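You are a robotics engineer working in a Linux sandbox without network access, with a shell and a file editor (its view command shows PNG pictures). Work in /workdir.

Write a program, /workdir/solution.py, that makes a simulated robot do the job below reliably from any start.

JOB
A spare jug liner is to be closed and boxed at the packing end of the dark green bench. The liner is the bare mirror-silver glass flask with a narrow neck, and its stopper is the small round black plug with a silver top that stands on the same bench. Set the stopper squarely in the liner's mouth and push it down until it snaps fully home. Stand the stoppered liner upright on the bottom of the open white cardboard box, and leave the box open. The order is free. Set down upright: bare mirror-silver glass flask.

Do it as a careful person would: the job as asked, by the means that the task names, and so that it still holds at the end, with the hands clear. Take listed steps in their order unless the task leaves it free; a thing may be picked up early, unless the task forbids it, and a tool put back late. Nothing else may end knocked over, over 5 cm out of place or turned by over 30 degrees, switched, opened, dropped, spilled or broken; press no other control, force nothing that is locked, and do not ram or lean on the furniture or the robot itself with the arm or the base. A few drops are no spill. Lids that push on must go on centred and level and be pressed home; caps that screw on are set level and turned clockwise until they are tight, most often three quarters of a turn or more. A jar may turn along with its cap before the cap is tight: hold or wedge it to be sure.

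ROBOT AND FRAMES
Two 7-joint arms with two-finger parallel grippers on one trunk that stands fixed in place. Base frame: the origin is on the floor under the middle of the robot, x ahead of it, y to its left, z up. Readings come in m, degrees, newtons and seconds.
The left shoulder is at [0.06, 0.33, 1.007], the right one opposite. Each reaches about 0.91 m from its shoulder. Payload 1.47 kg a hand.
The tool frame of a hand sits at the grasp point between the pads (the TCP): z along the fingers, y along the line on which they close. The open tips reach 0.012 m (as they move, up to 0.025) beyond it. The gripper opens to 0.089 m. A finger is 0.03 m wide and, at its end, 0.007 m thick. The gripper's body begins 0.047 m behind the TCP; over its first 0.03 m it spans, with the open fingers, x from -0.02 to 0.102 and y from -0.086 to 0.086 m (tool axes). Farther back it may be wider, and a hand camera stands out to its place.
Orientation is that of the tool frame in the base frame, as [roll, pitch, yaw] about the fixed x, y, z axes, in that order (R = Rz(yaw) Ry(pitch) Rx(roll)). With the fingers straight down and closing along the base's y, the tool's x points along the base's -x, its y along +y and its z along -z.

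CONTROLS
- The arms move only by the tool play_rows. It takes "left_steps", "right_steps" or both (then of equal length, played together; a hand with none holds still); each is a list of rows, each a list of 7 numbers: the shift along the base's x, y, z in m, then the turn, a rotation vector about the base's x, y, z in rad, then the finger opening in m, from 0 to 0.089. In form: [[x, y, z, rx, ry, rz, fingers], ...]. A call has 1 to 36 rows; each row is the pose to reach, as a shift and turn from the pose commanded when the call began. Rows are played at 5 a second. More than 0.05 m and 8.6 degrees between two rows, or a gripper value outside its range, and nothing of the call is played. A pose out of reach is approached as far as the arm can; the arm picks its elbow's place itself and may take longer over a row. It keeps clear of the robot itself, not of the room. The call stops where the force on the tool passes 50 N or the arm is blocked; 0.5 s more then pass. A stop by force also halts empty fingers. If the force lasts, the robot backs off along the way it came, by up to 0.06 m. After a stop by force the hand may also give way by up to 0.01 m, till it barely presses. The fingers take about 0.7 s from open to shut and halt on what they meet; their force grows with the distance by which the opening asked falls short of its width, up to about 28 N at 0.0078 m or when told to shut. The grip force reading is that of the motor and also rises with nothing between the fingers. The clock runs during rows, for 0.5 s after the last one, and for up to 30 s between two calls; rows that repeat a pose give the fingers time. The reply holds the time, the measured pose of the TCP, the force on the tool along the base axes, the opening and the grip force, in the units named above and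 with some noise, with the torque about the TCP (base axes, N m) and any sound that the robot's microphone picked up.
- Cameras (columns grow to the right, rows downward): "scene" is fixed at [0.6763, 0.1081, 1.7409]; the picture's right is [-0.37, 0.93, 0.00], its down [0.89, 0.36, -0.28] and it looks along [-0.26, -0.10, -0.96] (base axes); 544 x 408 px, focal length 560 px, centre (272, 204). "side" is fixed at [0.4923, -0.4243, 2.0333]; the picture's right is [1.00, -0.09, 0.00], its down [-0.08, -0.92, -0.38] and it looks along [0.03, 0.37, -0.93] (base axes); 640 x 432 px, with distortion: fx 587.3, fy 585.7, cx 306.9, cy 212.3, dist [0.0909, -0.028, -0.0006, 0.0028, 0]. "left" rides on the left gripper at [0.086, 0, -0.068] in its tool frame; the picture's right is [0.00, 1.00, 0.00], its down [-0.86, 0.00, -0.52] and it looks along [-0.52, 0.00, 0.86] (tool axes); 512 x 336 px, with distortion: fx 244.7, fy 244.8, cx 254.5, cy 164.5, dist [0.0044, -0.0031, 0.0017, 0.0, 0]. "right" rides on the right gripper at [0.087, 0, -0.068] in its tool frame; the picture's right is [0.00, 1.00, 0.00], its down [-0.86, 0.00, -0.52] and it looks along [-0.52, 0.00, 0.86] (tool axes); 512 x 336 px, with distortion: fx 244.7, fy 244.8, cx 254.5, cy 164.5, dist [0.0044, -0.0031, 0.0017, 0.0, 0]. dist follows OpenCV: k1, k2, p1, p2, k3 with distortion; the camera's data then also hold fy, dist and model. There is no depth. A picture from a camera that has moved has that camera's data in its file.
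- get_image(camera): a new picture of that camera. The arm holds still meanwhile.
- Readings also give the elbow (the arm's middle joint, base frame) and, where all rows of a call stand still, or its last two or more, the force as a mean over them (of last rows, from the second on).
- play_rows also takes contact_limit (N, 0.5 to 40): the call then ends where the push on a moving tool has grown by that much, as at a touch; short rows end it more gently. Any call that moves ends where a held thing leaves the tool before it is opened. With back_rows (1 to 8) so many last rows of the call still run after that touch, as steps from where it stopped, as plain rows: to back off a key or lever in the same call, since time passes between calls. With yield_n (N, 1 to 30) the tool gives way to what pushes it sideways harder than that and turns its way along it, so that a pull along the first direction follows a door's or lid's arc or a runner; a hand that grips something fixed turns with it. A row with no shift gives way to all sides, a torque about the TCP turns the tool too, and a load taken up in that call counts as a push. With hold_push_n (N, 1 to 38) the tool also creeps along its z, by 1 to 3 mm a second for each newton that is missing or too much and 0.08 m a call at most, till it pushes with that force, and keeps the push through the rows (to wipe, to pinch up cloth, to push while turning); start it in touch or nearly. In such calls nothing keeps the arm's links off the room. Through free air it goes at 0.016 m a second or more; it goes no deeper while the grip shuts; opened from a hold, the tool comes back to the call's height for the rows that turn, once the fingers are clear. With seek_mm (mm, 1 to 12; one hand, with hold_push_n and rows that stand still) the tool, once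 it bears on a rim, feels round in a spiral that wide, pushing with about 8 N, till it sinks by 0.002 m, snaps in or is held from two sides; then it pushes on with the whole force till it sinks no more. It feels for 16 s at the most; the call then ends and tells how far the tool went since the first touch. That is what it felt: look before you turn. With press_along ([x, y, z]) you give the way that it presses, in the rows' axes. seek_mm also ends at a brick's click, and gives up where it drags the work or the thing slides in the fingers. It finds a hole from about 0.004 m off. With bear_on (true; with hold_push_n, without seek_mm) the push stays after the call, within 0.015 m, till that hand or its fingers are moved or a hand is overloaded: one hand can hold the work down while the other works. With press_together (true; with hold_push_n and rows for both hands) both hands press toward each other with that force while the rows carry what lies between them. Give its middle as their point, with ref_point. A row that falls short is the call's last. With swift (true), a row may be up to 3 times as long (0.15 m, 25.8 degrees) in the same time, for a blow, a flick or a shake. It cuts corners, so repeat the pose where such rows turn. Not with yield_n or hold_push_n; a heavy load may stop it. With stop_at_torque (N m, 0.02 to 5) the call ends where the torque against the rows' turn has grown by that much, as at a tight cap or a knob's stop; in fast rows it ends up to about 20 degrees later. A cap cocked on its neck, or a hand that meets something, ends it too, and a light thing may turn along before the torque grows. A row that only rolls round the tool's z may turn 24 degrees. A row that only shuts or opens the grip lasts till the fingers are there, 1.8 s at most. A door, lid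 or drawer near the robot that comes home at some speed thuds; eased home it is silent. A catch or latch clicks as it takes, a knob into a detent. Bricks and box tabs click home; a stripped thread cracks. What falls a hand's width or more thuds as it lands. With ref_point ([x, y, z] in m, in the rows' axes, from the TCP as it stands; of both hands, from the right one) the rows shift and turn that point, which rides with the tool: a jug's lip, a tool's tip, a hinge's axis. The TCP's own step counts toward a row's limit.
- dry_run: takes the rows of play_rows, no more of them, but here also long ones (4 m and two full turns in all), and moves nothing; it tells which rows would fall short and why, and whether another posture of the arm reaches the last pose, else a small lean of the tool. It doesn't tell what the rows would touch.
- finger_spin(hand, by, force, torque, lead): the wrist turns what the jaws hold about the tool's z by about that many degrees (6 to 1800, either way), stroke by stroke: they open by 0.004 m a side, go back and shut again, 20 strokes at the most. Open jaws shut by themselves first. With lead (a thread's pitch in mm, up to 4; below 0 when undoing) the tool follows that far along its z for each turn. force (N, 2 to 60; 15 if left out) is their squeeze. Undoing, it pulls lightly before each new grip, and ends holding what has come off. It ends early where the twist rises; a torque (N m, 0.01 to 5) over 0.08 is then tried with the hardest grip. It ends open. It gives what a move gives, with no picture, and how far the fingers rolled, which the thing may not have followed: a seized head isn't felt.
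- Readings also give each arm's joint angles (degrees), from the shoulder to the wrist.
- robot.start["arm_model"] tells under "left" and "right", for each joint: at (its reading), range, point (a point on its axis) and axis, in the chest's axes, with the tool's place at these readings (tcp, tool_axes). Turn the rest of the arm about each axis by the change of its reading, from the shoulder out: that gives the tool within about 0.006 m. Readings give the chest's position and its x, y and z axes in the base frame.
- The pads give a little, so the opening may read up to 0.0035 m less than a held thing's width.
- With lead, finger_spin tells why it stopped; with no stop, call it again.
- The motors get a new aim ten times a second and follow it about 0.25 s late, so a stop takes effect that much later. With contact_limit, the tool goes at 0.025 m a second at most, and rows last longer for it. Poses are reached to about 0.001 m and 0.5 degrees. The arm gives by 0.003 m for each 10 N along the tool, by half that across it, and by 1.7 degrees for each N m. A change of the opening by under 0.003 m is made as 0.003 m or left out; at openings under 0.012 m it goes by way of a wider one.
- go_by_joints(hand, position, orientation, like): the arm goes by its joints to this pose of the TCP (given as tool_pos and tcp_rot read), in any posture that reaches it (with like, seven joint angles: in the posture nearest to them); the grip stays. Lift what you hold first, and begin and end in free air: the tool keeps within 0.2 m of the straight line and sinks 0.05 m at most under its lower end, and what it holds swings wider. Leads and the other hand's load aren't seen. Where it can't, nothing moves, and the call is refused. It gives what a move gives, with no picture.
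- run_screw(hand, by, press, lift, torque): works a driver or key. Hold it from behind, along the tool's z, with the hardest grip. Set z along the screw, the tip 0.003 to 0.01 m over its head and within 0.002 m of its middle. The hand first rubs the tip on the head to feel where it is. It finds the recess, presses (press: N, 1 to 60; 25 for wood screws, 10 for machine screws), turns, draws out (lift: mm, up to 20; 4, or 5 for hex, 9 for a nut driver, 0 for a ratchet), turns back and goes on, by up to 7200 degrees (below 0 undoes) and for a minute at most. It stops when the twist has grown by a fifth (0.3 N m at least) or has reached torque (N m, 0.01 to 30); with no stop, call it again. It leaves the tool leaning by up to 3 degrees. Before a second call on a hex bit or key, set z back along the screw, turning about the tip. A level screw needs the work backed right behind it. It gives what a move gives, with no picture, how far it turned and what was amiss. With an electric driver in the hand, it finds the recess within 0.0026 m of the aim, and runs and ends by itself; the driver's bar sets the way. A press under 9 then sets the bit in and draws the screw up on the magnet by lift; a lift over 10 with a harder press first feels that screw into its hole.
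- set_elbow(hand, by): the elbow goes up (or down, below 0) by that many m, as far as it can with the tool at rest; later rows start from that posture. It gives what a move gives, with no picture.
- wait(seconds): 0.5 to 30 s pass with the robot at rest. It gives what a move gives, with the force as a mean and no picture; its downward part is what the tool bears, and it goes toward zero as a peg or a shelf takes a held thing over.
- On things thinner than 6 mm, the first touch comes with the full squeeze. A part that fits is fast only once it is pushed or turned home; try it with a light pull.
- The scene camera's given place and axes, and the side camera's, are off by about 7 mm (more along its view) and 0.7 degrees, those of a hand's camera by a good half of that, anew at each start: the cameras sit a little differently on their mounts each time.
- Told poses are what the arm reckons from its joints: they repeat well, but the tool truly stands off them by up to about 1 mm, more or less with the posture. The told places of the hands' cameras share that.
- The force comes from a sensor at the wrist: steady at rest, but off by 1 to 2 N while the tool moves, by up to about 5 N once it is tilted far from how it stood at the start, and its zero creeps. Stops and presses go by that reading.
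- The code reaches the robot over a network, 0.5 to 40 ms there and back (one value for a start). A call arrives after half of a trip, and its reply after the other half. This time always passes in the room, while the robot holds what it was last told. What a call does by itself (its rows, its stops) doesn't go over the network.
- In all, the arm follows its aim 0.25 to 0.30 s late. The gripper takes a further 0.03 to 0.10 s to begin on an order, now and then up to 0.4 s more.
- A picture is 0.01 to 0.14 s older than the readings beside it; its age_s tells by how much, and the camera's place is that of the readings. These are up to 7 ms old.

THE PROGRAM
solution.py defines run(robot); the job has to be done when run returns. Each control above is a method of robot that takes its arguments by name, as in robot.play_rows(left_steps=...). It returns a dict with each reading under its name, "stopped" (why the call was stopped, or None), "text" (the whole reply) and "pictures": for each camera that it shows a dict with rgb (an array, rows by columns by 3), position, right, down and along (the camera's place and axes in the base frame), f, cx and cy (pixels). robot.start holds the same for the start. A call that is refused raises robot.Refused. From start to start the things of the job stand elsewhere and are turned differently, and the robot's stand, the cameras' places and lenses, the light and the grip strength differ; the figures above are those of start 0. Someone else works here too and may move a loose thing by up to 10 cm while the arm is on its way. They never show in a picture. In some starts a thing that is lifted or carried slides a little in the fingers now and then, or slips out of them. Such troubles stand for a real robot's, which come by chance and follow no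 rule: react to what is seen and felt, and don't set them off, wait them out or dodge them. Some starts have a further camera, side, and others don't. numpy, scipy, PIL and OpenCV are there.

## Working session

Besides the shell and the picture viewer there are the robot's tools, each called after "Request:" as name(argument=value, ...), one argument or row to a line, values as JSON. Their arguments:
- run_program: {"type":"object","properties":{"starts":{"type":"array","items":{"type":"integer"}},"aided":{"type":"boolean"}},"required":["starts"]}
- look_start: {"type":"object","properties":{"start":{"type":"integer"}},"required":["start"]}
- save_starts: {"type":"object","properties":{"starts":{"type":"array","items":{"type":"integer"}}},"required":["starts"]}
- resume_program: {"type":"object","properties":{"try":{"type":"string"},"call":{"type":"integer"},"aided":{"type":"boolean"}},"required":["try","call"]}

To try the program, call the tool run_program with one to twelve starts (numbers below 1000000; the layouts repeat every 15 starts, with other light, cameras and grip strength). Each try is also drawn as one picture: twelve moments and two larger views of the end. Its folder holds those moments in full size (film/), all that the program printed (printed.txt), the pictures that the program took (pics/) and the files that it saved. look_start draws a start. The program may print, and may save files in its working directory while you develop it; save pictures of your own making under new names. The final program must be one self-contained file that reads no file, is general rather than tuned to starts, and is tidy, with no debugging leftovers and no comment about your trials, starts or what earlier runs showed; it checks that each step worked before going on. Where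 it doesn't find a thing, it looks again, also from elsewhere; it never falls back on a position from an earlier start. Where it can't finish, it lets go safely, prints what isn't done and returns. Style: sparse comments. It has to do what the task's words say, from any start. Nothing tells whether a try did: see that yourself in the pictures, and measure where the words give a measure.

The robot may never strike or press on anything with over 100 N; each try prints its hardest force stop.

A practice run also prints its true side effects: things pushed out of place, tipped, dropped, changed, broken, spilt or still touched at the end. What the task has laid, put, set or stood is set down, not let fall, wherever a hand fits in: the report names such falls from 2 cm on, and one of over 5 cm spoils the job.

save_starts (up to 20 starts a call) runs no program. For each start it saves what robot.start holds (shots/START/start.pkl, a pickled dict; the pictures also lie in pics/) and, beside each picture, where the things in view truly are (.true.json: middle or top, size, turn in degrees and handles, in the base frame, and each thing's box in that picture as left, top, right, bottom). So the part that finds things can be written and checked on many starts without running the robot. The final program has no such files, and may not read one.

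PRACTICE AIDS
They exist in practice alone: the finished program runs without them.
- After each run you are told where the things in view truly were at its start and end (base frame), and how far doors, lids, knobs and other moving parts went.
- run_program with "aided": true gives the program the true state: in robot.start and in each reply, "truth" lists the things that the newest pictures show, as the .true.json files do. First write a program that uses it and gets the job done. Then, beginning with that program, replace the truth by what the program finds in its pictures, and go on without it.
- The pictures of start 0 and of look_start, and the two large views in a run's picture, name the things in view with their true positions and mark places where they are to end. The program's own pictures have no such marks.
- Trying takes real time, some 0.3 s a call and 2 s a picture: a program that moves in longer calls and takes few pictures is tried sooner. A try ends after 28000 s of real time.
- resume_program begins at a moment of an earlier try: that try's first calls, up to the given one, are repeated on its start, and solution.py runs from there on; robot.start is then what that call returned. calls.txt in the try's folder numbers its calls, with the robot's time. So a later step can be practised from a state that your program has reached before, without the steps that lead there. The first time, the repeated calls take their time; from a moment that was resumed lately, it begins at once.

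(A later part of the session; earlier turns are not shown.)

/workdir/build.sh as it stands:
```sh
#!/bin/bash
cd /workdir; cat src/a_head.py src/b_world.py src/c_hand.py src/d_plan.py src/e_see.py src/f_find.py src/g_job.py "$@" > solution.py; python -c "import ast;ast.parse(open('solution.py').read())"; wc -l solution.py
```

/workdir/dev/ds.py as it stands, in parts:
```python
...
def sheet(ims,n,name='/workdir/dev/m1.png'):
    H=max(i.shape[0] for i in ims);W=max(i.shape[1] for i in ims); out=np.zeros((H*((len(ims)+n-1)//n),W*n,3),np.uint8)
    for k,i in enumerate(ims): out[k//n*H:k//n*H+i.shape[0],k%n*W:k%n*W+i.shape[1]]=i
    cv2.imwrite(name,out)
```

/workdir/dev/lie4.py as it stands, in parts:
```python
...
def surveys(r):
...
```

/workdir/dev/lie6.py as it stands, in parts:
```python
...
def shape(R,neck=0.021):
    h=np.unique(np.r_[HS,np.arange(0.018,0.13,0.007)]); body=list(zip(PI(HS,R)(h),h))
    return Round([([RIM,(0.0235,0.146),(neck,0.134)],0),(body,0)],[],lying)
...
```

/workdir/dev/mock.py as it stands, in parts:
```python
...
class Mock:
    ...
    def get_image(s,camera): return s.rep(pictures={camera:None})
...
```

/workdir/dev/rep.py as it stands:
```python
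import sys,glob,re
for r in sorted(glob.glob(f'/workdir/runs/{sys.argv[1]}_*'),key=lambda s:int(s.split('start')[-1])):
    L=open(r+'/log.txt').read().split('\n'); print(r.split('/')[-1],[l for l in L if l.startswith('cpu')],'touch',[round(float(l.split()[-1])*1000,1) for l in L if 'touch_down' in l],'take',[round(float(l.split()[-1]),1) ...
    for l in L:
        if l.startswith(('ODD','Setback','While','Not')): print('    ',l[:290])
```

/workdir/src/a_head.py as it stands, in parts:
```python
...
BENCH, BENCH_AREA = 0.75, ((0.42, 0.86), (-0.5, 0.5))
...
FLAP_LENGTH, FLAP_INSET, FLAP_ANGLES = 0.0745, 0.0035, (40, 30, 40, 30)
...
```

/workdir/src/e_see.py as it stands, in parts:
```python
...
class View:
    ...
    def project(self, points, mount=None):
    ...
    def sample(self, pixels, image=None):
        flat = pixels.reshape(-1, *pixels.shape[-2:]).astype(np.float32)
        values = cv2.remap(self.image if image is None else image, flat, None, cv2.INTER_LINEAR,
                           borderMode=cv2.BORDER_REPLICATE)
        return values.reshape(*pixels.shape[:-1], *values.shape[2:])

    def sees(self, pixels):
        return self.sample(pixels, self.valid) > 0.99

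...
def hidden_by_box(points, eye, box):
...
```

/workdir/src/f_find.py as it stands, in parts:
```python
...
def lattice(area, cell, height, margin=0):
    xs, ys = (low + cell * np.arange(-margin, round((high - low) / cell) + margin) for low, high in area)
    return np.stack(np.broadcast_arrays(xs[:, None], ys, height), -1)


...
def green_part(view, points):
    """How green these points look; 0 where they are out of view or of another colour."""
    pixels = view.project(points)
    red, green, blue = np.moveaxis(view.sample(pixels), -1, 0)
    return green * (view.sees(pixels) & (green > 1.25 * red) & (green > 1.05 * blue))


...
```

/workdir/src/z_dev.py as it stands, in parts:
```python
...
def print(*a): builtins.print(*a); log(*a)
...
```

```bash
cd /workdir; python dev/rep.py 031 | cut -c1-260
```

```text
031_start50 ['cpu 18.563089677'] touch [11.7, 12.9] take [0.1, 2.5] press ['True'] free ['r25', 'r24', 'r24', 'r11', 'r11', 'r12'] minsup 0.49 [0.7, 0.79, 0.81]
031_start51 ['cpu 16.96586207'] touch [11.6, 12.6] take [0.5, 2.7] press ['True'] free ['l30', 'l25', 'l25', 'r14', 'r14', 'r14'] minsup 0.49 [0.52, 0.77, 0.72]
031_start52 ['cpu 20.587033228'] touch [22.4, 22.9, 11.4, 12.8] take [0.4, 2.9] press ['True'] free ['l29', 'l29', 'l28', 'r16', 'r15', 'r15'] minsup 0.3 [0.4, 0.71, 0.8]
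     ODD 39 67.0 jug stopper [0.6, 0.14, 0.792] [0.605, -0.04, 0.982] tilt 9 yaw -90.0 -47.0 L [0.6003, 0.1407, 0.8108] [0.6053, -0.043, 1.0044] R [0.33, -0.3297, 1.1505] [0.33, -0.3298, 1.1505] [-0.002 -0.     0.019] [-0.003 -0.     0.022]
031_start53 ['cpu 16.590122562'] touch [11.4, 13.7] take [0.6, 2.8] press ['True'] free ['l25', 'l27', 'l30', 'r15', 'r14', 'r14'] minsup 0.53 [0.62, 0.75, 0.66]
031_start54 ['cpu 18.472689672'] touch [11.2, 13.1] take [0.4, 2.9] press ['True'] free ['l25', 'l25', 'l26', 'r17', 'r12', 'r12'] minsup 0.35 [0.55, 0.84, 0.73]
     ODD 39 74.1 jug stopper [0.6, 0.24, 0.792] [0.578, 0.143, 0.982] tilt 0 yaw -90.0 -6.0 L [0.5999, 0.2394, 0.8106] [0.5779, 0.1421, 1.0039] R [0.3303, -0.3298, 1.1502] [0.3303, -0.3298, 1.1502] [-0.001  0.     0.019] [-0.    -0.001  0.022]
031_start55 ['cpu 19.891940583'] touch [11.0, 11.3] take [0.5, 2.6] press ['True'] free ['l30', 'l30', 'l30', 'r13', 'r15', 'r15'] minsup 0.31 [0.37, 0.81, 0.79]
     ODD 40 70.6 jug stopper [0.6, 0.24, 0.792] [0.603, 0.082, 0.982] tilt 0 yaw -90.0 -97.0 L [0.6003, 0.2408, 0.8108] [0.6032, 0.082, 1.004] R [0.33, -0.3298, 1.1501] [0.3299, -0.3298, 1.1501] [ 0.001 -0.     0.019] [0.    0.    0.022]
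031_start56 ['cpu 17.193784197'] touch [11.4, 12.8] take [0.8, 3.0] press ['True'] free ['l30', 'l30', 'l30', 'r18', 'r15', 'r15'] minsup 0.66 [0.5, 0.73, 0.58]
031_start57 ['cpu 30.202477154'] touch [] take [] press [] free ['l28'] minsup 0.22 [0.59, 0.59, 0.38, 0.61, 0.35]
     ODD 22 40.9 bare glass liner [0.564, 0.005, 0.825] [0.606, 0.039, 0.796] tilt 90 yaw 118.0 139.0 L [0.4546, 0.1611, 1.0548] [0.5695, 0.0053, 0.9659] R [0.3299, -0.3301, 1.1502] [0.33, -0.3301, 1.1502] [0.235 0.335 0.324] [0.253 0.386 0.353]
     ODD 22 40.9 jug stopper [0.6, 0.14, 0.777] [0.608, 0.187, 0.792] tilt 108 yaw -90.0 41.0 L [0.4546, 0.1611, 1.0548] [0.5695, 0.0053, 0.9659] R [0.3299, -0.3301, 1.1502] [0.33, -0.3301, 1.1502] [0.35  0.415 0.372] [0.391 0.439 0.357]
     Setback: a thing is not where it was seen before.
     ODD 24 42.0 jug stopper [0.609, 0.187, 0.792] [0.67, 0.152, 0.779] tilt 71 yaw 41.0 -2.0 L [0.5695, 0.0053, 0.9659] [0.5693, 0.0052, 0.9657] R [0.33, -0.3301, 1.1502] [0.33, -0.3301, 1.1502] [ 0.179 -0.05   0.175] [0.176 0.02  0.187]
     ODD 25 45.0 jug stopper [0.67, 0.152, 0.779] [0.681, 0.146, 0.779] tilt 71 yaw -2.0 20.0 L [0.5693, 0.0052, 0.9657] [0.5694, 0.0056, 1.1501] R [0.33, -0.3301, 1.1502] [0.3301, -0.33, 1.1502] [0.337 0.485 0.37 ] [0.328 0.493 0.37 ]
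     Setback: the stopper was not found.
     Setback: the stopper was not found.
     Setback: dev limit.
     Setback: dev limit.
     Setback: dev limit.
     Setback: dev limit.
     Not done: the liner is not stoppered and not standing in the box (dev limit).
031_start58 ['cpu 16.766737529'] touch [12.0, 12.1] take [0.5, 2.7] press ['True'] free ['r30', 'r30', 'r29', 'r16', 'r18', 'r18'] minsup 0.65 [0.6, 0.68, 0.77]
031_start59 ['cpu 18.407728439'] touch [11.6] take [0.2] press [] free ['l23', 'l29', 'l28'] minsup 0.31 [0.64, 0.66, 0.64]
     ODD 31 63.6 bare glass liner [0.601, 0.069, 0.825] [0.597, 0.044, 0.8] tilt 88 yaw -100.0 -29.0 L [0.6106, 0.1257, 0.9816] [0.6011, 0.1588, 0.8709] R [0.3302, -0.3298, 1.1498] [0.3301, -0.3298, 1.1499] [0.282 0.391 0.325] [0.26  0.379 0.35 ]
     ODD 33 65.2 bare glass liner [0.596, 0.044, 0.799] [0.602, 0.043, 0.796] tilt 90 yaw -26.0 -24.0 L [0.6011, 0.1588, 0.8709] [0.6004, 0.189, 0.8461] R [0.3301, -0.3298, 1.1499] [0.3301, -0.3297, 1.1499] [0.26  0.378 0.351] [0.257 0.383 0.354]
     Setback: a thing is not where it was seen before.
     Setback: the fingers did not close on the liner's lip.
     Setback: the fingers did not close on the liner's lip.
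     Setback: dev limit.
     Setback: dev limit.
     Setback: dev limit.
     Setback: dev limit.
     Not done: the liner is not stoppered and not standing in the box (dev limit).
031_start60 ['cpu 15.391956414'] touch [12.0, 13.2] take [0.5, 2.9] press ['True'] free ['l29', 'l29', 'l26', 'r18', 'r18', 'r18'] minsup 0.71 [0.57, 0.64, 0.78]
031_start61 ['cpu 18.513584731'] touch [11.3, 13.1] take [0.7, 3.0] press ['True'] free ['l26', 'l24', 'l24', 'r15', 'r18', 'r18'] minsup 0.59 [0.51, 0.71, 0.79]
```

View /workdir/runs/031_start57/film.png

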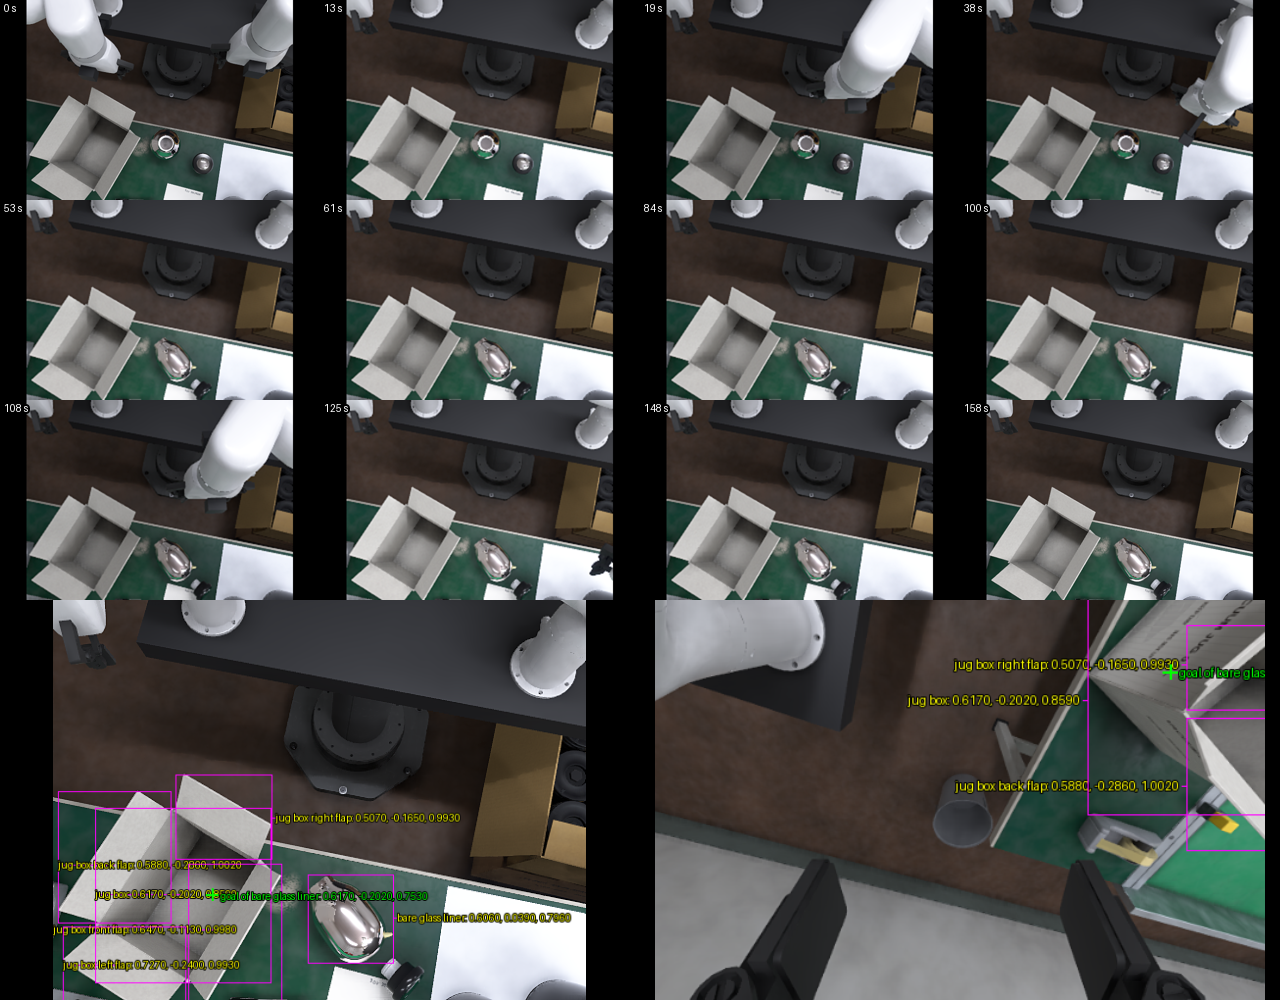

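```bash
cd /workdir; cut -c1-230 runs/031_start59/log.txt | sed -n '18,90p'; sed -n '28,34p' runs/031_start59/calls.txt | cut -c1-200
```

```text
[26] fit ('Round', array([0.6017, 0.0752, 0.7497]), 0.51)
[26] locate (array([0.5998, 0.071 , 0.75  ]), array([ 0.0041, -0.0006,  0.0008,  0.0004,  0.0025,  0.0005]))
[26] plan_view [ 0.6225  0.0838  0.9814 29.3676  0.    ]
[28] fit ('Round', array([0.6044, 0.0712, 0.745 ]), 0.68)
[28] locate (array([0.6008, 0.0709, 0.75  ]), array([ 0.0048, -0.001 , -0.0015,  0.0008,  0.0031,  0.0004]))
[28] plan_transfer ('left', array([  0.606 ,   0.188 ,   0.796 , 260.4146,  10.    ]), np.float64(0.0286))
[28] plan_view [  0.601    0.1586   0.8711 260.4146   0.    ]
ODD 31 63.6 bare glass liner [0.601, 0.069, 0.825] [0.597, 0.044, 0.8] tilt 88 yaw -100.0 -29.0 L [0.6106, 0.1257, 0.9816] [0.6011, 0.1588, 0.8709] R [0.3302, -0.3298, 1.1498] [0.3301, -0.3298, 1.1499] [0.282 0.391 0.325] [0.26  0
[32] fit ('Round', array([0.5995, 0.1863, 0.7427]), 0.7)
[32] locate (array([0.6   , 0.1891, 0.7497]), array([ 0.0047, -0.0001, -0.0081,  0.0001,  0.0031,  0.0005]))
[32] plan_transfer ('left', array([  0.6   ,   0.1891,   0.7957, 260.3691,  10.    ]), np.float64(0.0282))
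ODD 33 65.2 bare glass liner [0.596, 0.044, 0.799] [0.602, 0.043, 0.796] tilt 90 yaw -26.0 -24.0 L [0.6011, 0.1588, 0.8709] [0.6004, 0.189, 0.8461] R [0.3301, -0.3298, 1.1499] [0.3301, -0.3297, 1.1499] [0.26  0.378 0.351] [0.257 0
[34] fit ('Round', array([0.5996, 0.1875, 0.748 ]), 0.71)
[34] locate (array([0.5999, 0.189 , 0.7497]), array([ 0.0047, -0.0001, -0.0093, -0.0008,  0.0031,  0.0003]))
[38] fit ('Round', array([ 0.0004,  0.0009, -0.0017,  9.7181]), 0.66)
[40] take 0.2
[40] plan_end [  0.6008   0.0709   0.888  264.3923   9.7167]
[40] plan_view [  0.6011   0.0623   0.9584 269.3923   0.    ]
[42] fit ('Round', array([ 0.0001,  0.    , -0.0006,  9.7166]), 0.71)
[42] fit ('Round', array([0.5913, 0.0542, 0.7496]), 0.31)
Setback: a thing is not where it was seen before.
[49] plan_view [ 0.4756 -0.0001  1.1551 -6.8881  0.    ]
[51] plan_view [  0.5156  -0.1889   1.1551 -29.2998   0.    ]
[54] search [[0.561, 0.0, 0.69, -0.235], [0.392, 0.0, 0.695, -0.275], [0.372, 0.0, 0.64, -0.235]]
[54] fit ('Box', array([ 0.6872, -0.2354, -0.8648, 40.1462, 33.5063, 40.6138, 24.8837]), 0.66)
[54] find_edge 0.512
[54] find_jugs 4025
[54] search [[0.143, 0.0, 0.766, 0.34], [0.138, 0.0, 0.724, 0.216], [0.132, 0.0, 0.736, 0.37]]
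[54] search [[0.541, 7.0, 0.636, 0.116], [0.414, 25.0, 0.584, -0.04], [0.392, 5.0, 0.668, 0.088]]
   call 56 110.0 play_rows None stopped in row 15 (left hand): the force on the tool changed by as much as was asked; the commanded pose now l
[56] touch_down 0.011555981693546769
[58] plan_view [ 0.6199  0.0754  0.9505 50.891   0.    ]
[60] fit ('Round', array([ 0.6331,  0.112 ,  0.796 , 65.1019]), 0.77)
[60] plan_righting [('left', array([  0.6316,   0.1088,   0.796 , 245.1019, -26.    ]), array([   0.5872,    0.0131,    0.9005,  210.1019, -116.    ])), ('left', array([ 0.6316,  0.1088,  0.796 , 65.1019, 13.    ]), array([  0.587
[63] reaches (True, 'every row is in reach')
Setback: the fingers did not close on the liner's lip.
[75] plan_view [ 0.5628  0.2271  1.1551 34.096   0.    ]
[78] plan_view [ 0.4584  0.0637  1.1551 12.6662  0.    ]
[81] plan_view [ 0.4756 -0.0001  1.1551 -6.8881  0.    ]
[83] plan_view [  0.5156  -0.1889   1.1551 -29.2998   0.    ]
[86] search [[0.572, 0.0, 0.695, -0.235], [0.381, 0.0, 0.69, -0.195], [0.379, 1.0, 0.695, -0.275]]
[86] fit ('Box', array([ 0.6868, -0.2349, -0.7941, 40.2443, 33.3669, 40.0512, 25.6045]), 0.64)
[86] find_edge 0.508
[86] find_jugs 6480
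[86] search [[0.208, 0.0, 0.756, 0.332], [0.204, 0.0, 0.706, 0.484], [0.152, 0.0, 0.592, 0.112]]
[86] search [[0.148, 0.0, 0.764, 0.34], [0.126, 0.0, 0.786, 0.38], [0.124, 0.0, 0.52, 0.024]]
[86] search [[0.563, 7.0, 0.636, 0.116], [0.472, 25.0, 0.576, -0.048], [0.395, 5.0, 0.672, 0.096]]
[86] search [[0.421, 0.0, 0.604, 0.186], [0.151, 0.0, 0.61, 0.034], [0.135, 0.0, 0.62, 0.074]]
[86] plan_view [ 0.6199  0.0754  0.9505 50.891   0.    ]
[88] fit ('Round', array([ 0.6333,  0.1119,  0.7959, 64.679 ]), 0.74)
[88] plan_righting [('left', array([  0.6318,   0.1087,   0.796 , 244.679 , -26.    ]), array([   0.5867,    0.0134,    0.9005,  209.679 , -116.    ])), ('left', array([ 0.6318,  0.1087,  0.796 , 64.679 , 13.    ]), array([  0.586
[91] reaches (True, 'every row is in reach')
Setback: the fingers did not close on the liner's lip.
Setback: dev limit.
Setback: dev limit.
Setback: dev limit.
Setback: dev limit.
Not done: the liner is not stoppered and not standing in the box (dev limit).
cpu 18.407728439
28 53.3 s get_image
29 54.7 s set_elbow
30 59.3 s play_rows
31 63.6 s play_rows
32 63.6 s get_image
33 65.2 s play_rows
34 65.2 s get_image
```

View /workdir/runs/031_start59/film.png

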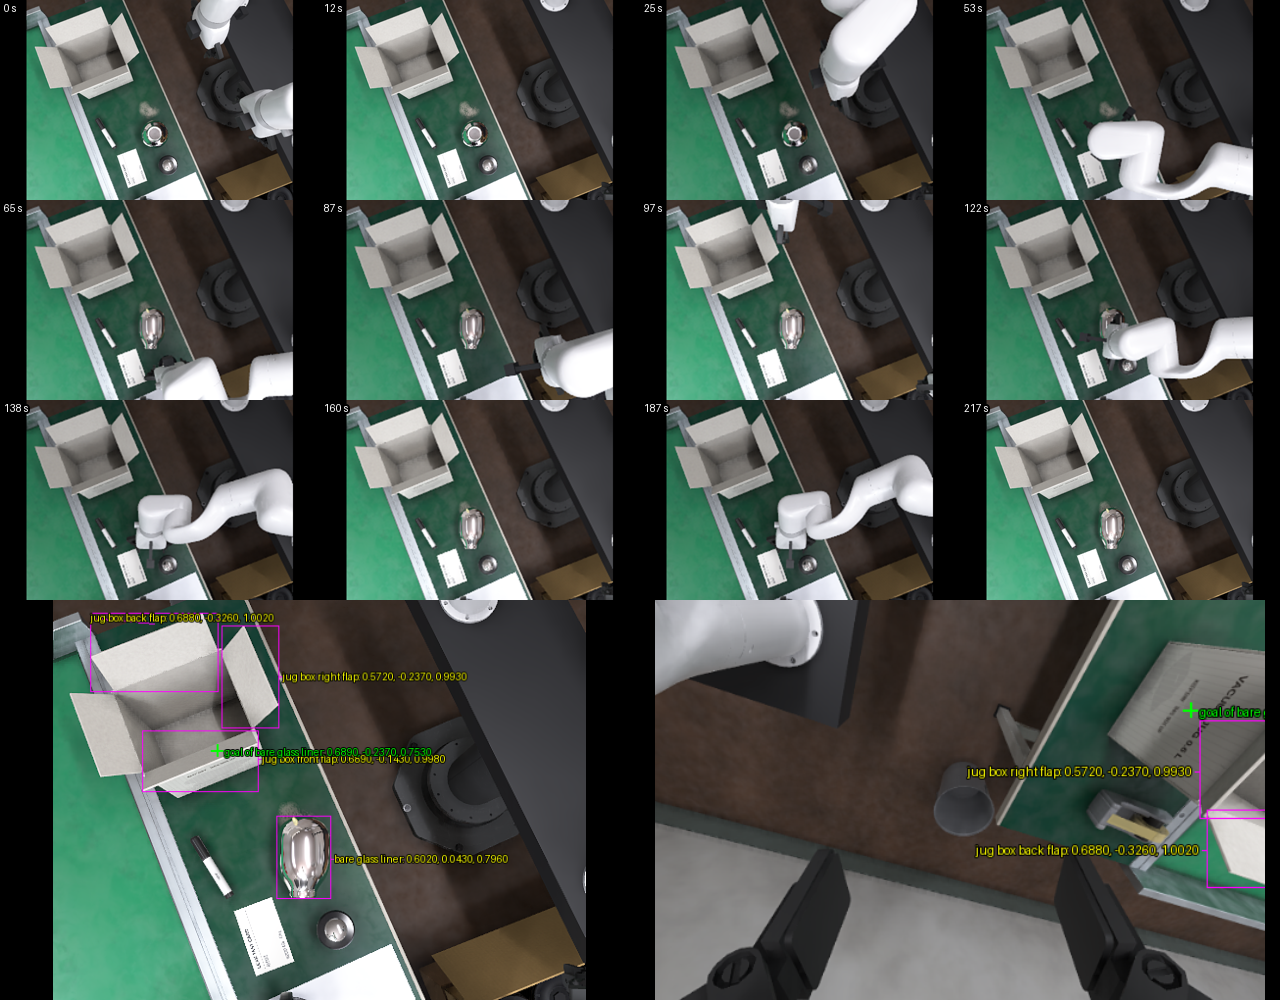

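```bash
cd /workdir; sed -n '60,72p' runs/031_start59/calls.txt | cut -c1-200; cat src/z_exp.py; ls runs/031_start59/film; cat > solution.py <<'E'
import numpy as np
def run(robot):
    s=robot.start
    print(s['text'][:900])
    print([ (t['name'],t['centre'],t['tilt'],t['yaw']) for t in s.get('truth',[]) if 'liner' in t['name']])
    for c in ('left','side','scene'):
        r=robot.get_image(camera=c)
        print([ (t['name'],t['centre'],t['tilt'],t['yaw']) for t in r.get('truth',[]) if 'bare' in t['name']])
E
```

```text
60 118.3 s get_image
61 122.4 s play_rows
62 125.9 s play_rows
63 126.0 s dry_run
64 127.5 s play_rows
65 130.2 s play_rows
66 132.0 s play_rows
67 133.1 s wait
68 135.6 s wait
69 137.6 s play_rows
70 142.2 s play_rows
71 143.3 s wait
72 146.7 s play_rows

import pickle
def run(robot):
    job = Job(robot); h = job.hands[0]; W = job.world
    T = {t['name']: t for t in robot.start['truth']}
    r = robot.get_image(camera='side'); T.update({t['name']: t for t in r['truth']})
    W.box = np.array([*T['gift box']['top'][:2], T['gift box']['yaw'], *FLAP_ANGLES]); W.stopper = np.array([*T['jug stopper']['centre'][:2], BENCH])
    c = np.array(T['bare glass liner']['centre']); W.fallen = np.array([c[0], c[1] + 0.075, 0.796, 90])
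    out = []
    for yaw in h.yaws(c)[[0, 4, 8, 12, 16, 20]]:
        for d in (0.17, 0.24):
            v = job.look_at(h, c + [0, 0.04, 0], d, yaw); out.append(v)
    pickle.dump(([(v.picture, v.valid) for v in out], T), open('views.pkl', 'wb'))
00_0s.png
01_12s.png
02_25s.png
03_53s.png
04_65s.png
05_87s.png
06_97s.png
07_122s.png
08_138s.png
09_160s.png
10_187s.png
11_217s.png
```

Request:
resume_program(
  try="031_start59",
  call=66,
  aided=true,
)

```text
start 59: the program ran to its end; ended at 132 s after 3 calls; force stops 0; side effects: liner tipped; liner is still touched; picture: runs/032_start59/film.png
truly, at the start (base frame, m): bare glass liner middle [0.601, 0.069, 0.825], turned -100.0 degrees; gift box top [0.689, -0.237, 0.753], turned 180.0 degrees; jug box right flap middle [0.572, -0.237, 0.993], turned to 40.0 degrees (shut -90.0, open 40.0); jug box front flap middle [0.689, -0.143, 0.998], turned to 35.0 degrees (shut -90.0, open 35.0); jug box back flap middle [0.688, -0.326, 1.002], turned to 25.0 degrees (shut -90.0, open 35.0); jug stopper middle [0.6, 0.19, 0.777], turned -90.0 degrees; jug box middle [0.689, -0.237, 0.859], turned 180.0 degrees
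truly, at the end (base frame, m): bare glass liner middle [0.602, 0.043, 0.796], turned -24.0 degrees; gift box top [0.689, -0.237, 0.753], turned 180.0 degrees; jug stopper middle [0.6, 0.189, 0.777], turned 150.0 degrees; leak test card middle [0.73, 0.15, 0.75], turned -93.0 degrees; marker pen middle [0.77, -0.01, 0.759], turned -80.0 degrees; vacuum jug middle [0.743, 0.316, 0.852], turned 70.0 degrees; vacuum jug's liner middle [0.748, 0.331, 0.844], turned -127.0 degrees; jug base middle [0.748, 0.331, 0.759], turned 70.0 degrees; silicone seal ring middle [0.748, 0.331, 0.922], turned -127.0 degrees; jug box right flap middle [0.572, -0.237, 0.993], turned to 40.0 degrees (shut -90.0, open 40.0); jug box front flap middle [0.689, -0.143, 0.998], turned to 35.0 degrees (shut -90.0, open 35.0); packing paper middle [0.664, 0.44, 0.75], its own corners [[0.514, 0.62, 0.75], [0.514, 0.26, 0.75], [0.814, 0.26, 0.75], [0.814, 0.62, 0.75]], 100% lying open; jug box middle [0.689, -0.237, 0.859], turned 180.0 degrees; vacuum jug middle [0.708, 0.465, 0.852], turned 125.0 degrees; vacuum jug's liner middle [0.699, 0.478, 0.845], turned 50.0 degrees; jug base middle [0.698, 0.478, 0.759], turned 125.0 degrees
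truly, parts that move: jug box right flap turns from -90 (shut) to 40 (open) degrees: 40 at the start, 40 to 40 on the way, 40 at the end; jug box front flap turns from -90 (shut) to 35 (open) degrees: 35 at the start, 35 to 35 on the way, 35 at the end; jug box back flap turns from -90 (shut) to 35 (open) degrees: 25 at the start, 25 to 25 on the way, 25 at the end; jug box left flap turns from -90 (shut) to 40 (open) degrees: 40 at the start, 40 to 40 on the way, 40 at the end
t: 132.0
left_tool_pos: [0.6307, 0.108, 0.8128]
left_tcp_rot: [179.8, -26.1, 65.3]
left_force: [-0.3, 0.3, -0.1]
left_mean force: [-0.47, 0.31, 0.07]
left_wrist_torque: [-0.06, -0.04, -0.04]
left_opening: 0.0526
left_grip_force: 27.8
left_joint angles: [56.5, 45.0, -35.1, 90.6, -2.6, 52.4, 96.5]
left_elbow: [0.216, 0.1489, 1.1841]
right_tool_pos: [0.33, -0.33, 1.15]
right_tcp_rot: [179.9, 0.2, 110.3]
right_force: [0.3, 0.4, 0.1]
right_mean force: [0.18, 0.35, 0.18]
right_wrist_torque: [-0.06, 0.05, -0.01]
right_opening: 0.0889
right_grip_force: 0.0
right_joint angles: [14.5, -37.8, -8.4, 119.1, -5.4, 98.3, -103.1]
right_elbow: [-0.0719, -0.372, 1.2698]
left joints allow a turn about the tool's z of: [300.0, -110.0]
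chest position: [-0.0001, 0.0001, 1.007]
chest axes: [[1.0, 0.0, 0.0], [0.0, 1.0, 0.0], [0.0, 0.0, 1.0]]
[('bare glass liner', [0.602, 0.043, 0.796], 90, -24.0), ("vacuum jug's liner", [0.748, 0.331, 0.844], 0, -127.0), ("vacuum jug's liner", [0.699, 0.478, 0.845], 0, 50.0)]
[('bare glass liner', [0.602, 0.043, 0.796], 90, -24.0)]
[('bare glass liner', [0.602, 0.043, 0.796], 90, -24.0)]
[('bare glass liner', [0.602, 0.043, 0.796], 90, -24.0)]
```

```bash
cd /workdir; ls runs/032_start59/pics; python -c "
from PIL import Image
import glob
fs=sorted(glob.glob('runs/032_start59/pics/*.png'));print(fs)
ims=[Image.open(f) for f in fs[-3:]]
W=Image.new('RGB',(1024+640,672));W.paste(ims[0].resize((1024,672)),(0,0));W.paste(ims[1],(1024,0));W.save('pics/t59.png')"
```

```text
085_left.json
085_left.png
086_side.json
086_side.png
087_scene.json
087_scene.png
['runs/032_start59/pics/085_left.png', 'runs/032_start59/pics/086_side.png', 'runs/032_start59/pics/087_scene.png']
```

View /workdir/pics/t59.png

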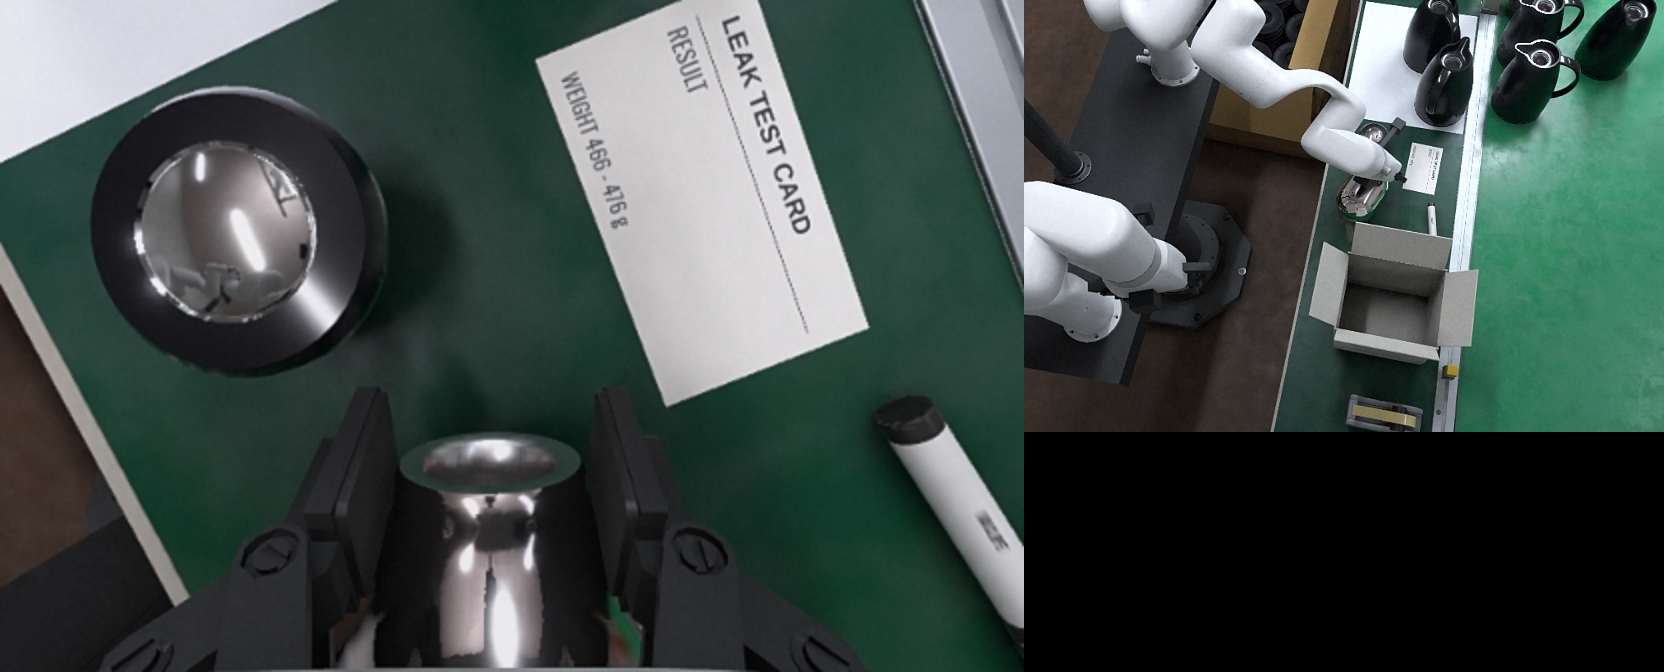

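```bash
cd /workdir; cat dev/showrun.py; cat dev/lie4.py | head -40; python - <<'E'
import pickle
P=pickle.load(open('runs/031_start57/pics.pkl','rb'))
print([(i,p['n'],p['cam'],p['tag'].split('/')[-1]) for i,p in enumerate(P)])
print(P[-1]['truth']['jug stopper'])
E
```

```text
import pickle,cv2,numpy as np,sys
P=pickle.load(open(sys.argv[1]+'/pics.pkl','rb')); ims=[]
sel=[int(x) for x in sys.argv[2:]] or range(len(P))
for i in sel:
    e=P[i]; im=e['pic']['rgb'][:,:,::-1]
    im=cv2.resize(im,(384,252),interpolation=cv2.INTER_AREA).copy(); cv2.putText(im,f"{i} {e['tag']} {e['cam']}",(5,16),0,.55,(0,255,255),2); ims.append(im)
n=5
while len(ims)%n: ims.append(ims[0]*0)
cv2.imwrite('dev/m1.png',np.vstack([np.hstack(ims[i:i+n]) for i in range(0,len(ims),n)]))
from ds import *
np.set_printoptions(precision=3,suppress=True,linewidth=200)
class Rb: pass
def surveys(r):
    P=pickle.load(open(f'/workdir/runs/{r}/pics.pkl','rb')); rb=Rb(); rb.start=pickle.load(open(f'/workdir/shots/{int(r.split("start")[-1])%15}/start.pkl','rb')); H=[Hand(rb,h,World()) for h in('left','right')]
    out=[]
    for e in P:
        if 'survey' not in e['tag'] and e['cam'] in ('left','right'): continue
        if e['cam']=='scene': out.append([])
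        v=View(e['pic'],np.zeros(6),0.008 if e['cam'] in('left','right') else 0.014)
        for h in H:
            h.reading.update(e['state']); v.blind(h.jaws() if h.name==e['cam'] else h.body())
        v.e=e; out[-1].append(v)
    return out
def tmpl(yaw,prof,level,sign):
    prof=np.array(prof); pts=np.vstack([prof,prof[::-1]*[-1,1],prof[:1]]); rows=[]
    for a,b in zip(pts,pts[1:]):
        n=max(1,round(np.linalg.norm(b-a)/0.009)); d=b-a
        for p in np.linspace(a,b,2*n+1)[1::2]:
            rows.append([*((p[1]-0.0755)*heading(yaw)-p[0]*heading(yaw+90)+(BENCH+level)*UP),yaw+np.degrees(np.arctan2(d[0],d[1]))*-1-90,sign])
    return np.array(rows)
def tmpl(yaw,prof,level,sign):
    half=np.array([z-0.0755+1j*r for r,z in prof]); ring=np.concatenate([half,half[::-1].conj(),half[:1]])*np.exp(1j*np.radians(yaw)); rows=[]
    for a,b in zip(ring,ring[1:]):
        for p in np.linspace(a,b,2*max(1,round(abs(b-a)/0.009))+1)[1::2]: rows.append([p.real,p.imag,BENCH+level,np.angle((b-a)*1j,deg=True),sign])
    return np.array(rows)
if __name__=='__main__':
  A=[(0.02,0.002),(0.036,0.012),(0.043,0.03),(0.043,0.095),(0.021,0.135),(0.021,0.15)]
  B=[(0.018,0.006),(0.031,0.014),(0.037,0.03),(0.037,0.095),(0.018,0.133),(0.019,0.15)]
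  yaws=np.arange(0,360,10.)
  for r in sys.argv[1:]:
    for S in surveys(r)[:2]:
        L=S[-1].e['truth']['bare glass liner']; print(r,len(S),L['centre'],L['tilt'])
        for name,prof,level,sign,slack in (('A0',A,.05,0,2),('A-',A,.05,-1,2),('B-',B,.06,-1,2),('B-3',B,.06,-1,3)):
            t=time.time(); f=search(S,[tmpl(y,prof,level,sign) for y in yaws],BENCH_AREA,0.004,slack); print('   ',name,[(round(float(s),2),int(yaws[i]),round(float(x),3),round(float(y),3)) for s,i,x,y in f[:3]],round(time.time()-t,1))
[(0, 8, 'scene', 'limited'), (1, 9, 'side', 'limited'), (2, 12, 'left', 'look_at'), (3, 14, 'left', 'look_at'), (4, 17, 'right', 'look_at'), (5, 19, 'right', 'look_at'), (6, 23, 'left', 'look_at'), (7, 29, 'scene', 'limited'), (8, 30, 'side', 'limited'), (9, 32, 'left', 'look_at'), (10, 34, 'left', 'look_at'), (11, 37, 'right', 'look_at'), (12, 39, 'right', 'look_at'), (13, 42, 'left', 'look_at'), (14, 44, 'left', 'look_at'), (15, 47, 'right', 'look_at'), (16, 49, 'right', 'look_at'), (17, 53, 'scene', 'limited'), (18, 54, 'side', 'limited'), (19, 57, 'left', 'look_at'), (20, 59, 'left', 'look_at'), (21, 62, 'right', 'look_at'), (22, 64, 'right', 'look_at'), (23, 67, 'left', 'look_at'), (24, 69, 'left', 'look_at'), (25, 72, 'right', 'look_at'), (26, 74, 'right', 'look_at')]
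{'name': 'jug stopper', 'centre': [0.681, 0.146, 0.779], 'size': [0.07, 0.07, 0.055], 'yaw': 20.0, 'tilt': 71, 'foot_top_z': [0.729, 0.828]}
```

```bash
cd /workdir; ./build.sh >/dev/null; cat dev/ds.py | head -30; cd dev; cat > crop.py <<'E'
from lie4 import *
import sys
S=surveys(sys.argv[1])[int(sys.argv[2])]
c=np.array(S[-1].e['truth']['jug stopper']['centre']); ims=[]
for v in S:
    p=v.project(c[None])[0]; rgb=np.asarray(v.picture['rgb'])
    M=np.array([[3,0,160-3*p[0]],[0,3,160-3*p[1]]],float)
    ims.append(cv2.warpAffine(rgb,M,(320,320),flags=cv2.INTER_CUBIC)[:,:,::-1])
while len(ims)%5: ims.append(ims[0]*0)
cv2.imwrite('m1.png',np.vstack([np.hstack(ims[i:i+5]) for i in range(0,len(ims),5)]))
E
python crop.py 031_start57 1
```

```text
import sys,pickle,glob,time; sys.path.insert(0,'/workdir')
src=''.join(open(f'/workdir/src/{n}.py').read() for n in ['a_head','b_world','c_hand','d_plan','e_see','f_find'] if glob.glob(f'/workdir/src/{n}.py'))
exec(compile(src,'src','exec'))
np.set_printoptions(precision=2,suppress=True,linewidth=200)
RUNS=sorted(glob.glob('/workdir/runs/008_*')+glob.glob('/workdir/runs/007_start[012]'),key=lambda s:int(s.split('start')[-1]))
def tool(e):
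    h=e['cam']; s=e['state']; return np.array(s[h+'_tool_pos']),Rotation.from_euler('xyz',s[h+'_tcp_rot'],degrees=True).as_matrix()
def mkview(e,mount,load=None):
    v=View(e['pic'],mount,0.008 if e['cam'] in('left','right') else 0.014)
    if e['cam'] in('left','right'):
        p,R=tool(e); sp=hand_spheres(e['state'][e['cam']+'_opening']); sp=sp[(np.abs(sp[:,1])>0.03)&(sp[:,3]<0.014)]
        if load is not None: sp=np.vstack([sp,load])
        v.blind(p+sp[:,:3]@R.T,sp[:,3]+0.004)
    return v
def draw(view,shape,values,sc=3,crop=None):
    im=np.clip(view.image[:,:,::-1],0,1)**0.7*255*(0.6+0.4*view.valid[...,None]); im=cv2.resize(im.astype(np.uint8),None,fx=sc,fy=sc,interpolation=cv2.INTER_CUBIC)
    m=Sighting(shape,values,view,2)
    if len(m.marks):
        px=trace(shape,values,view)[1]
        for p,q,w in zip(px,m.pixels,m.weights):
            cv2.circle(im,tuple(((p+.5)*sc-.5).round().astype(int).tolist()),1,(0,0,255),-1)
            if w>.3: cv2.circle(im,tuple(((q+.5)*sc-.5).round().astype(int).tolist()),1,(0,255,255),-1)
        if crop:
            c=((px.min(0)+px.max(0))/2*sc); im=cv2.getRectSubPix(im,(crop,crop),(float(c[0]),float(c[1])))
    return im
def sheet(ims,n,name='/workdir/dev/m1.png'):
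    H=max(i.shape[0] for i in ims);W=max(i.shape[1] for i in ims); out=np.zeros((H*((len(ims)+n-1)//n),W*n,3),np.uint8)
    for k,i in enumerate(ims): out[k//n*H:k//n*H+i.shape[0],k%n*W:k%n*W+i.shape[1]]=i
    cv2.imwrite(name,out)
```

View /workdir/dev/m1.png

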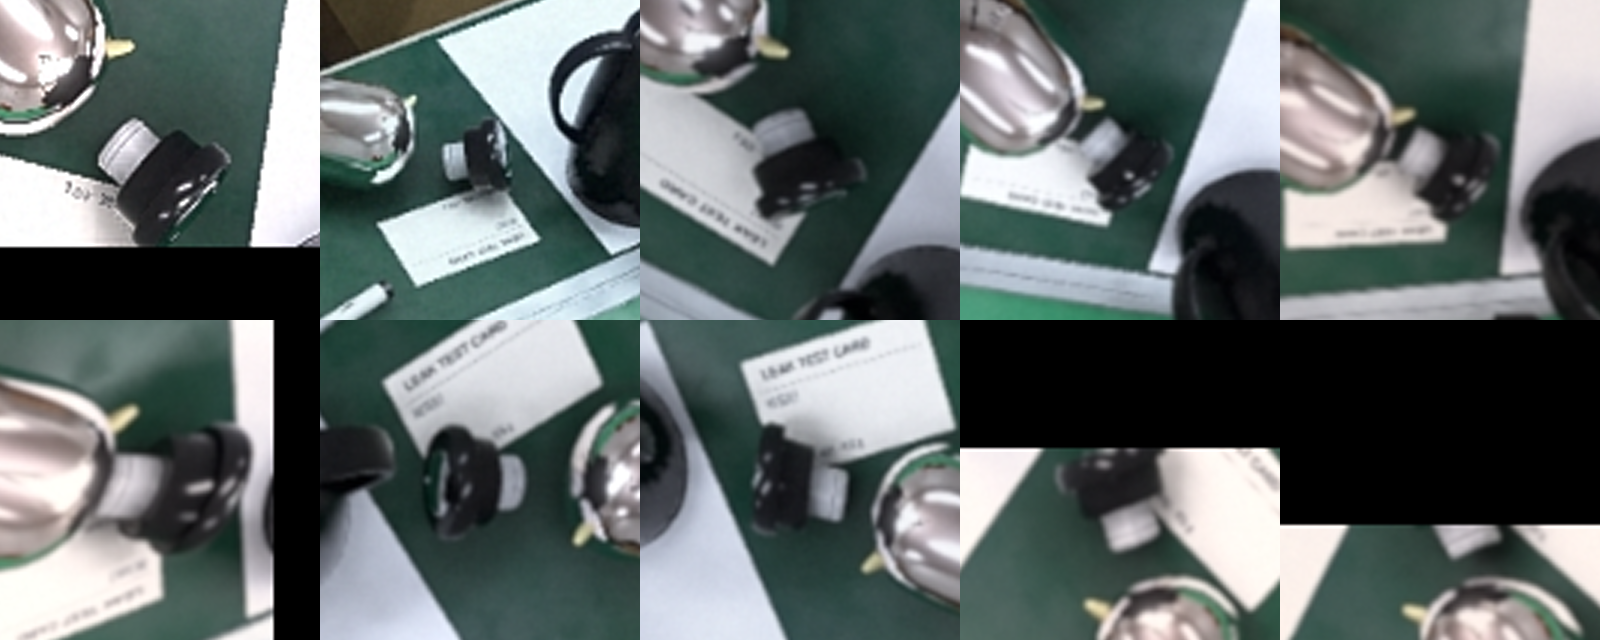

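```bash
cd /workdir/dev; cat > blob.py <<'E'
from lie4 import *
def dark_map(views,box):
    cell=0.004
    points=lattice(BENCH_AREA,cell,BENCH+0.03,15)
    dark,count=np.zeros((2,*points.shape[:2]))
    for view in views:
        green=green_part(view,lattice(((0.5, 0.8), (-0.3, 0.3)), 0.02, BENCH))
        if np.count_nonzero(green)<20: continue
        pixels=view.project(points)
        seen=view.sees(pixels)&~hidden_by_box(points,view.position,box)
        count+=seen
        dark+=seen&(view.sample(pixels).max(-1)<0.9*np.median(green[green>0]))&(green_part(view,points)==0)
    share=dark/np.maximum(count,2)
    r=np.hypot(*np.ogrid[-14:15,-14:15])*cell
    inner,outer=r<0.029,(r>0.044)&(r<0.057)
    score=cv2.filter2D(share,-1,inner/inner.sum()-2*outer/outer.sum())
    return points,share,score
if __name__=='__main__':
  ims=[]
  for r,k in [a.split(':') for a in sys.argv[1:]]:
    S=surveys(r)[int(k)][:6]; T=S[-1].e['truth']; box=np.array([*T['gift box']['top'][:2],T['gift box']['yaw'],*FLAP_ANGLES])
    P,share,score=dark_map(S,box); ims.append(np.dstack([share,share,np.clip(score,0,1)])*255); out=[]
    score=score.copy()
    for _ in range(4):
        i=np.unravel_index(score.argmax(),score.shape); out.append((round(score[i],2),*P[i][:2].round(3).tolist())); score[np.linalg.norm(P-P[i],axis=-1)<0.05]=-1
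    print(r,T['jug stopper']['centre'],T['jug stopper']['tilt'],T['bare glass liner']['centre'][:2],[tuple(map(float,o)) for o in out])
  sheet([i.astype(np.uint8) for i in ims],5)
E
python blob.py 031_start57:1 031_start57:2 031_start57:0 031_start59:2 031_start50:0 031_start51:0 031_start52:0 031_start53:0 031_start54:0 031_start55:0 031_start56:0 031_start58:0 031_start60:0 031_start61:0 027_start40:1
```

```text
031_start57 [0.681, 0.146, 0.779] 71 [0.606, 0.039] [(0.55, 0.692, 0.16), (0.42, 0.54, -0.224), (0.35, 0.56, -0.156), (0.25, 0.7, -0.176)]
031_start57 [0.681, 0.146, 0.779] 71 [0.606, 0.039] [(0.55, 0.692, 0.16), (0.41, 0.544, -0.22), (0.35, 0.556, -0.168), (0.26, 0.7, -0.176)]
031_start57 [0.6, 0.14, 0.777] 0 [0.564, 0.005] [(0.43, 0.54, -0.224), (0.35, 0.608, 0.128), (0.34, 0.56, -0.156), (0.22, 0.7, -0.172)]
031_start59 [0.6, 0.189, 0.777] 0 [0.602, 0.043] [(0.51, 0.76, -0.2), (0.35, 0.608, 0.172), (0.34, 0.628, -0.272), (0.3, 0.652, -0.42)]
031_start50 [0.55, 0.14, 0.777] 0 [0.511, -0.023] [(0.42, 0.628, -0.264), (0.37, 0.488, -0.196), (0.31, 0.572, -0.164), (0.27, 0.544, 0.136)]
031_start51 [0.55, 0.24, 0.777] 0 [0.6, 0.027] [(0.47, 0.564, -0.208), (0.37, 0.656, -0.16), (0.33, 0.552, 0.232), (0.22, 0.724, -0.004)]
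031_start52 [0.6, 0.14, 0.777] 0 [0.608, -0.06] [(0.38, 0.604, 0.136), (0.21, 0.768, -0.096), (0.2, 0.58, -0.072), (0.18, 0.656, -0.328)]
031_start53 [0.6, 0.24, 0.777] 0 [0.583, 0.077] [(0.3, 0.6, 0.232), (0.27, 0.684, -0.212), (0.26, 0.684, -0.264), (0.21, 0.764, -0.004)]
031_start54 [0.6, 0.24, 0.777] 0 [0.553, 0.019] [(0.45, 0.644, -0.368), (0.45, 0.716, -0.108), (0.32, 0.36, -0.56), (0.32, 0.596, 0.232)]
031_start55 [0.6, 0.24, 0.777] 0 [0.592, 0.069] [(0.41, 0.792, -0.2), (0.4, 0.64, -0.24), (0.37, 0.608, 0.228), (0.28, 0.656, -0.368)]
031_start56 [0.6, 0.19, 0.777] 0 [0.546, -0.02] [(0.45, 0.604, -0.332), (0.39, 0.592, -0.56), (0.3, 0.596, 0.172), (0.28, 0.36, 0.552)]
031_start58 [0.55, 0.14, 0.777] 0 [0.6, -0.054] [(0.48, 0.564, -0.284), (0.31, 0.548, 0.136), (0.26, 0.624, 0.384), (0.26, 0.692, -0.3)]
031_start60 [0.6, 0.24, 0.777] 0 [0.611, 0.119] [(0.56, 0.6, -0.06), (0.4, 0.6, 0.224), (0.29, 0.608, -0.228), (0.28, 0.464, 0.492)]
031_start61 [0.6, 0.14, 0.777] 0 [0.608, 0.018] [(0.41, 0.652, -0.456), (0.29, 0.36, 0.544), (0.28, 0.58, 0.12), (0.24, 0.68, -0.216)]
027_start40 [0.33, 0.331, 1.095] 0 [0.692, 0.154] [(0.64, 0.788, -0.208), (0.42, 0.652, -0.216), (0.31, 0.66, -0.376), (0.26, 0.664, 0.476)]
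```

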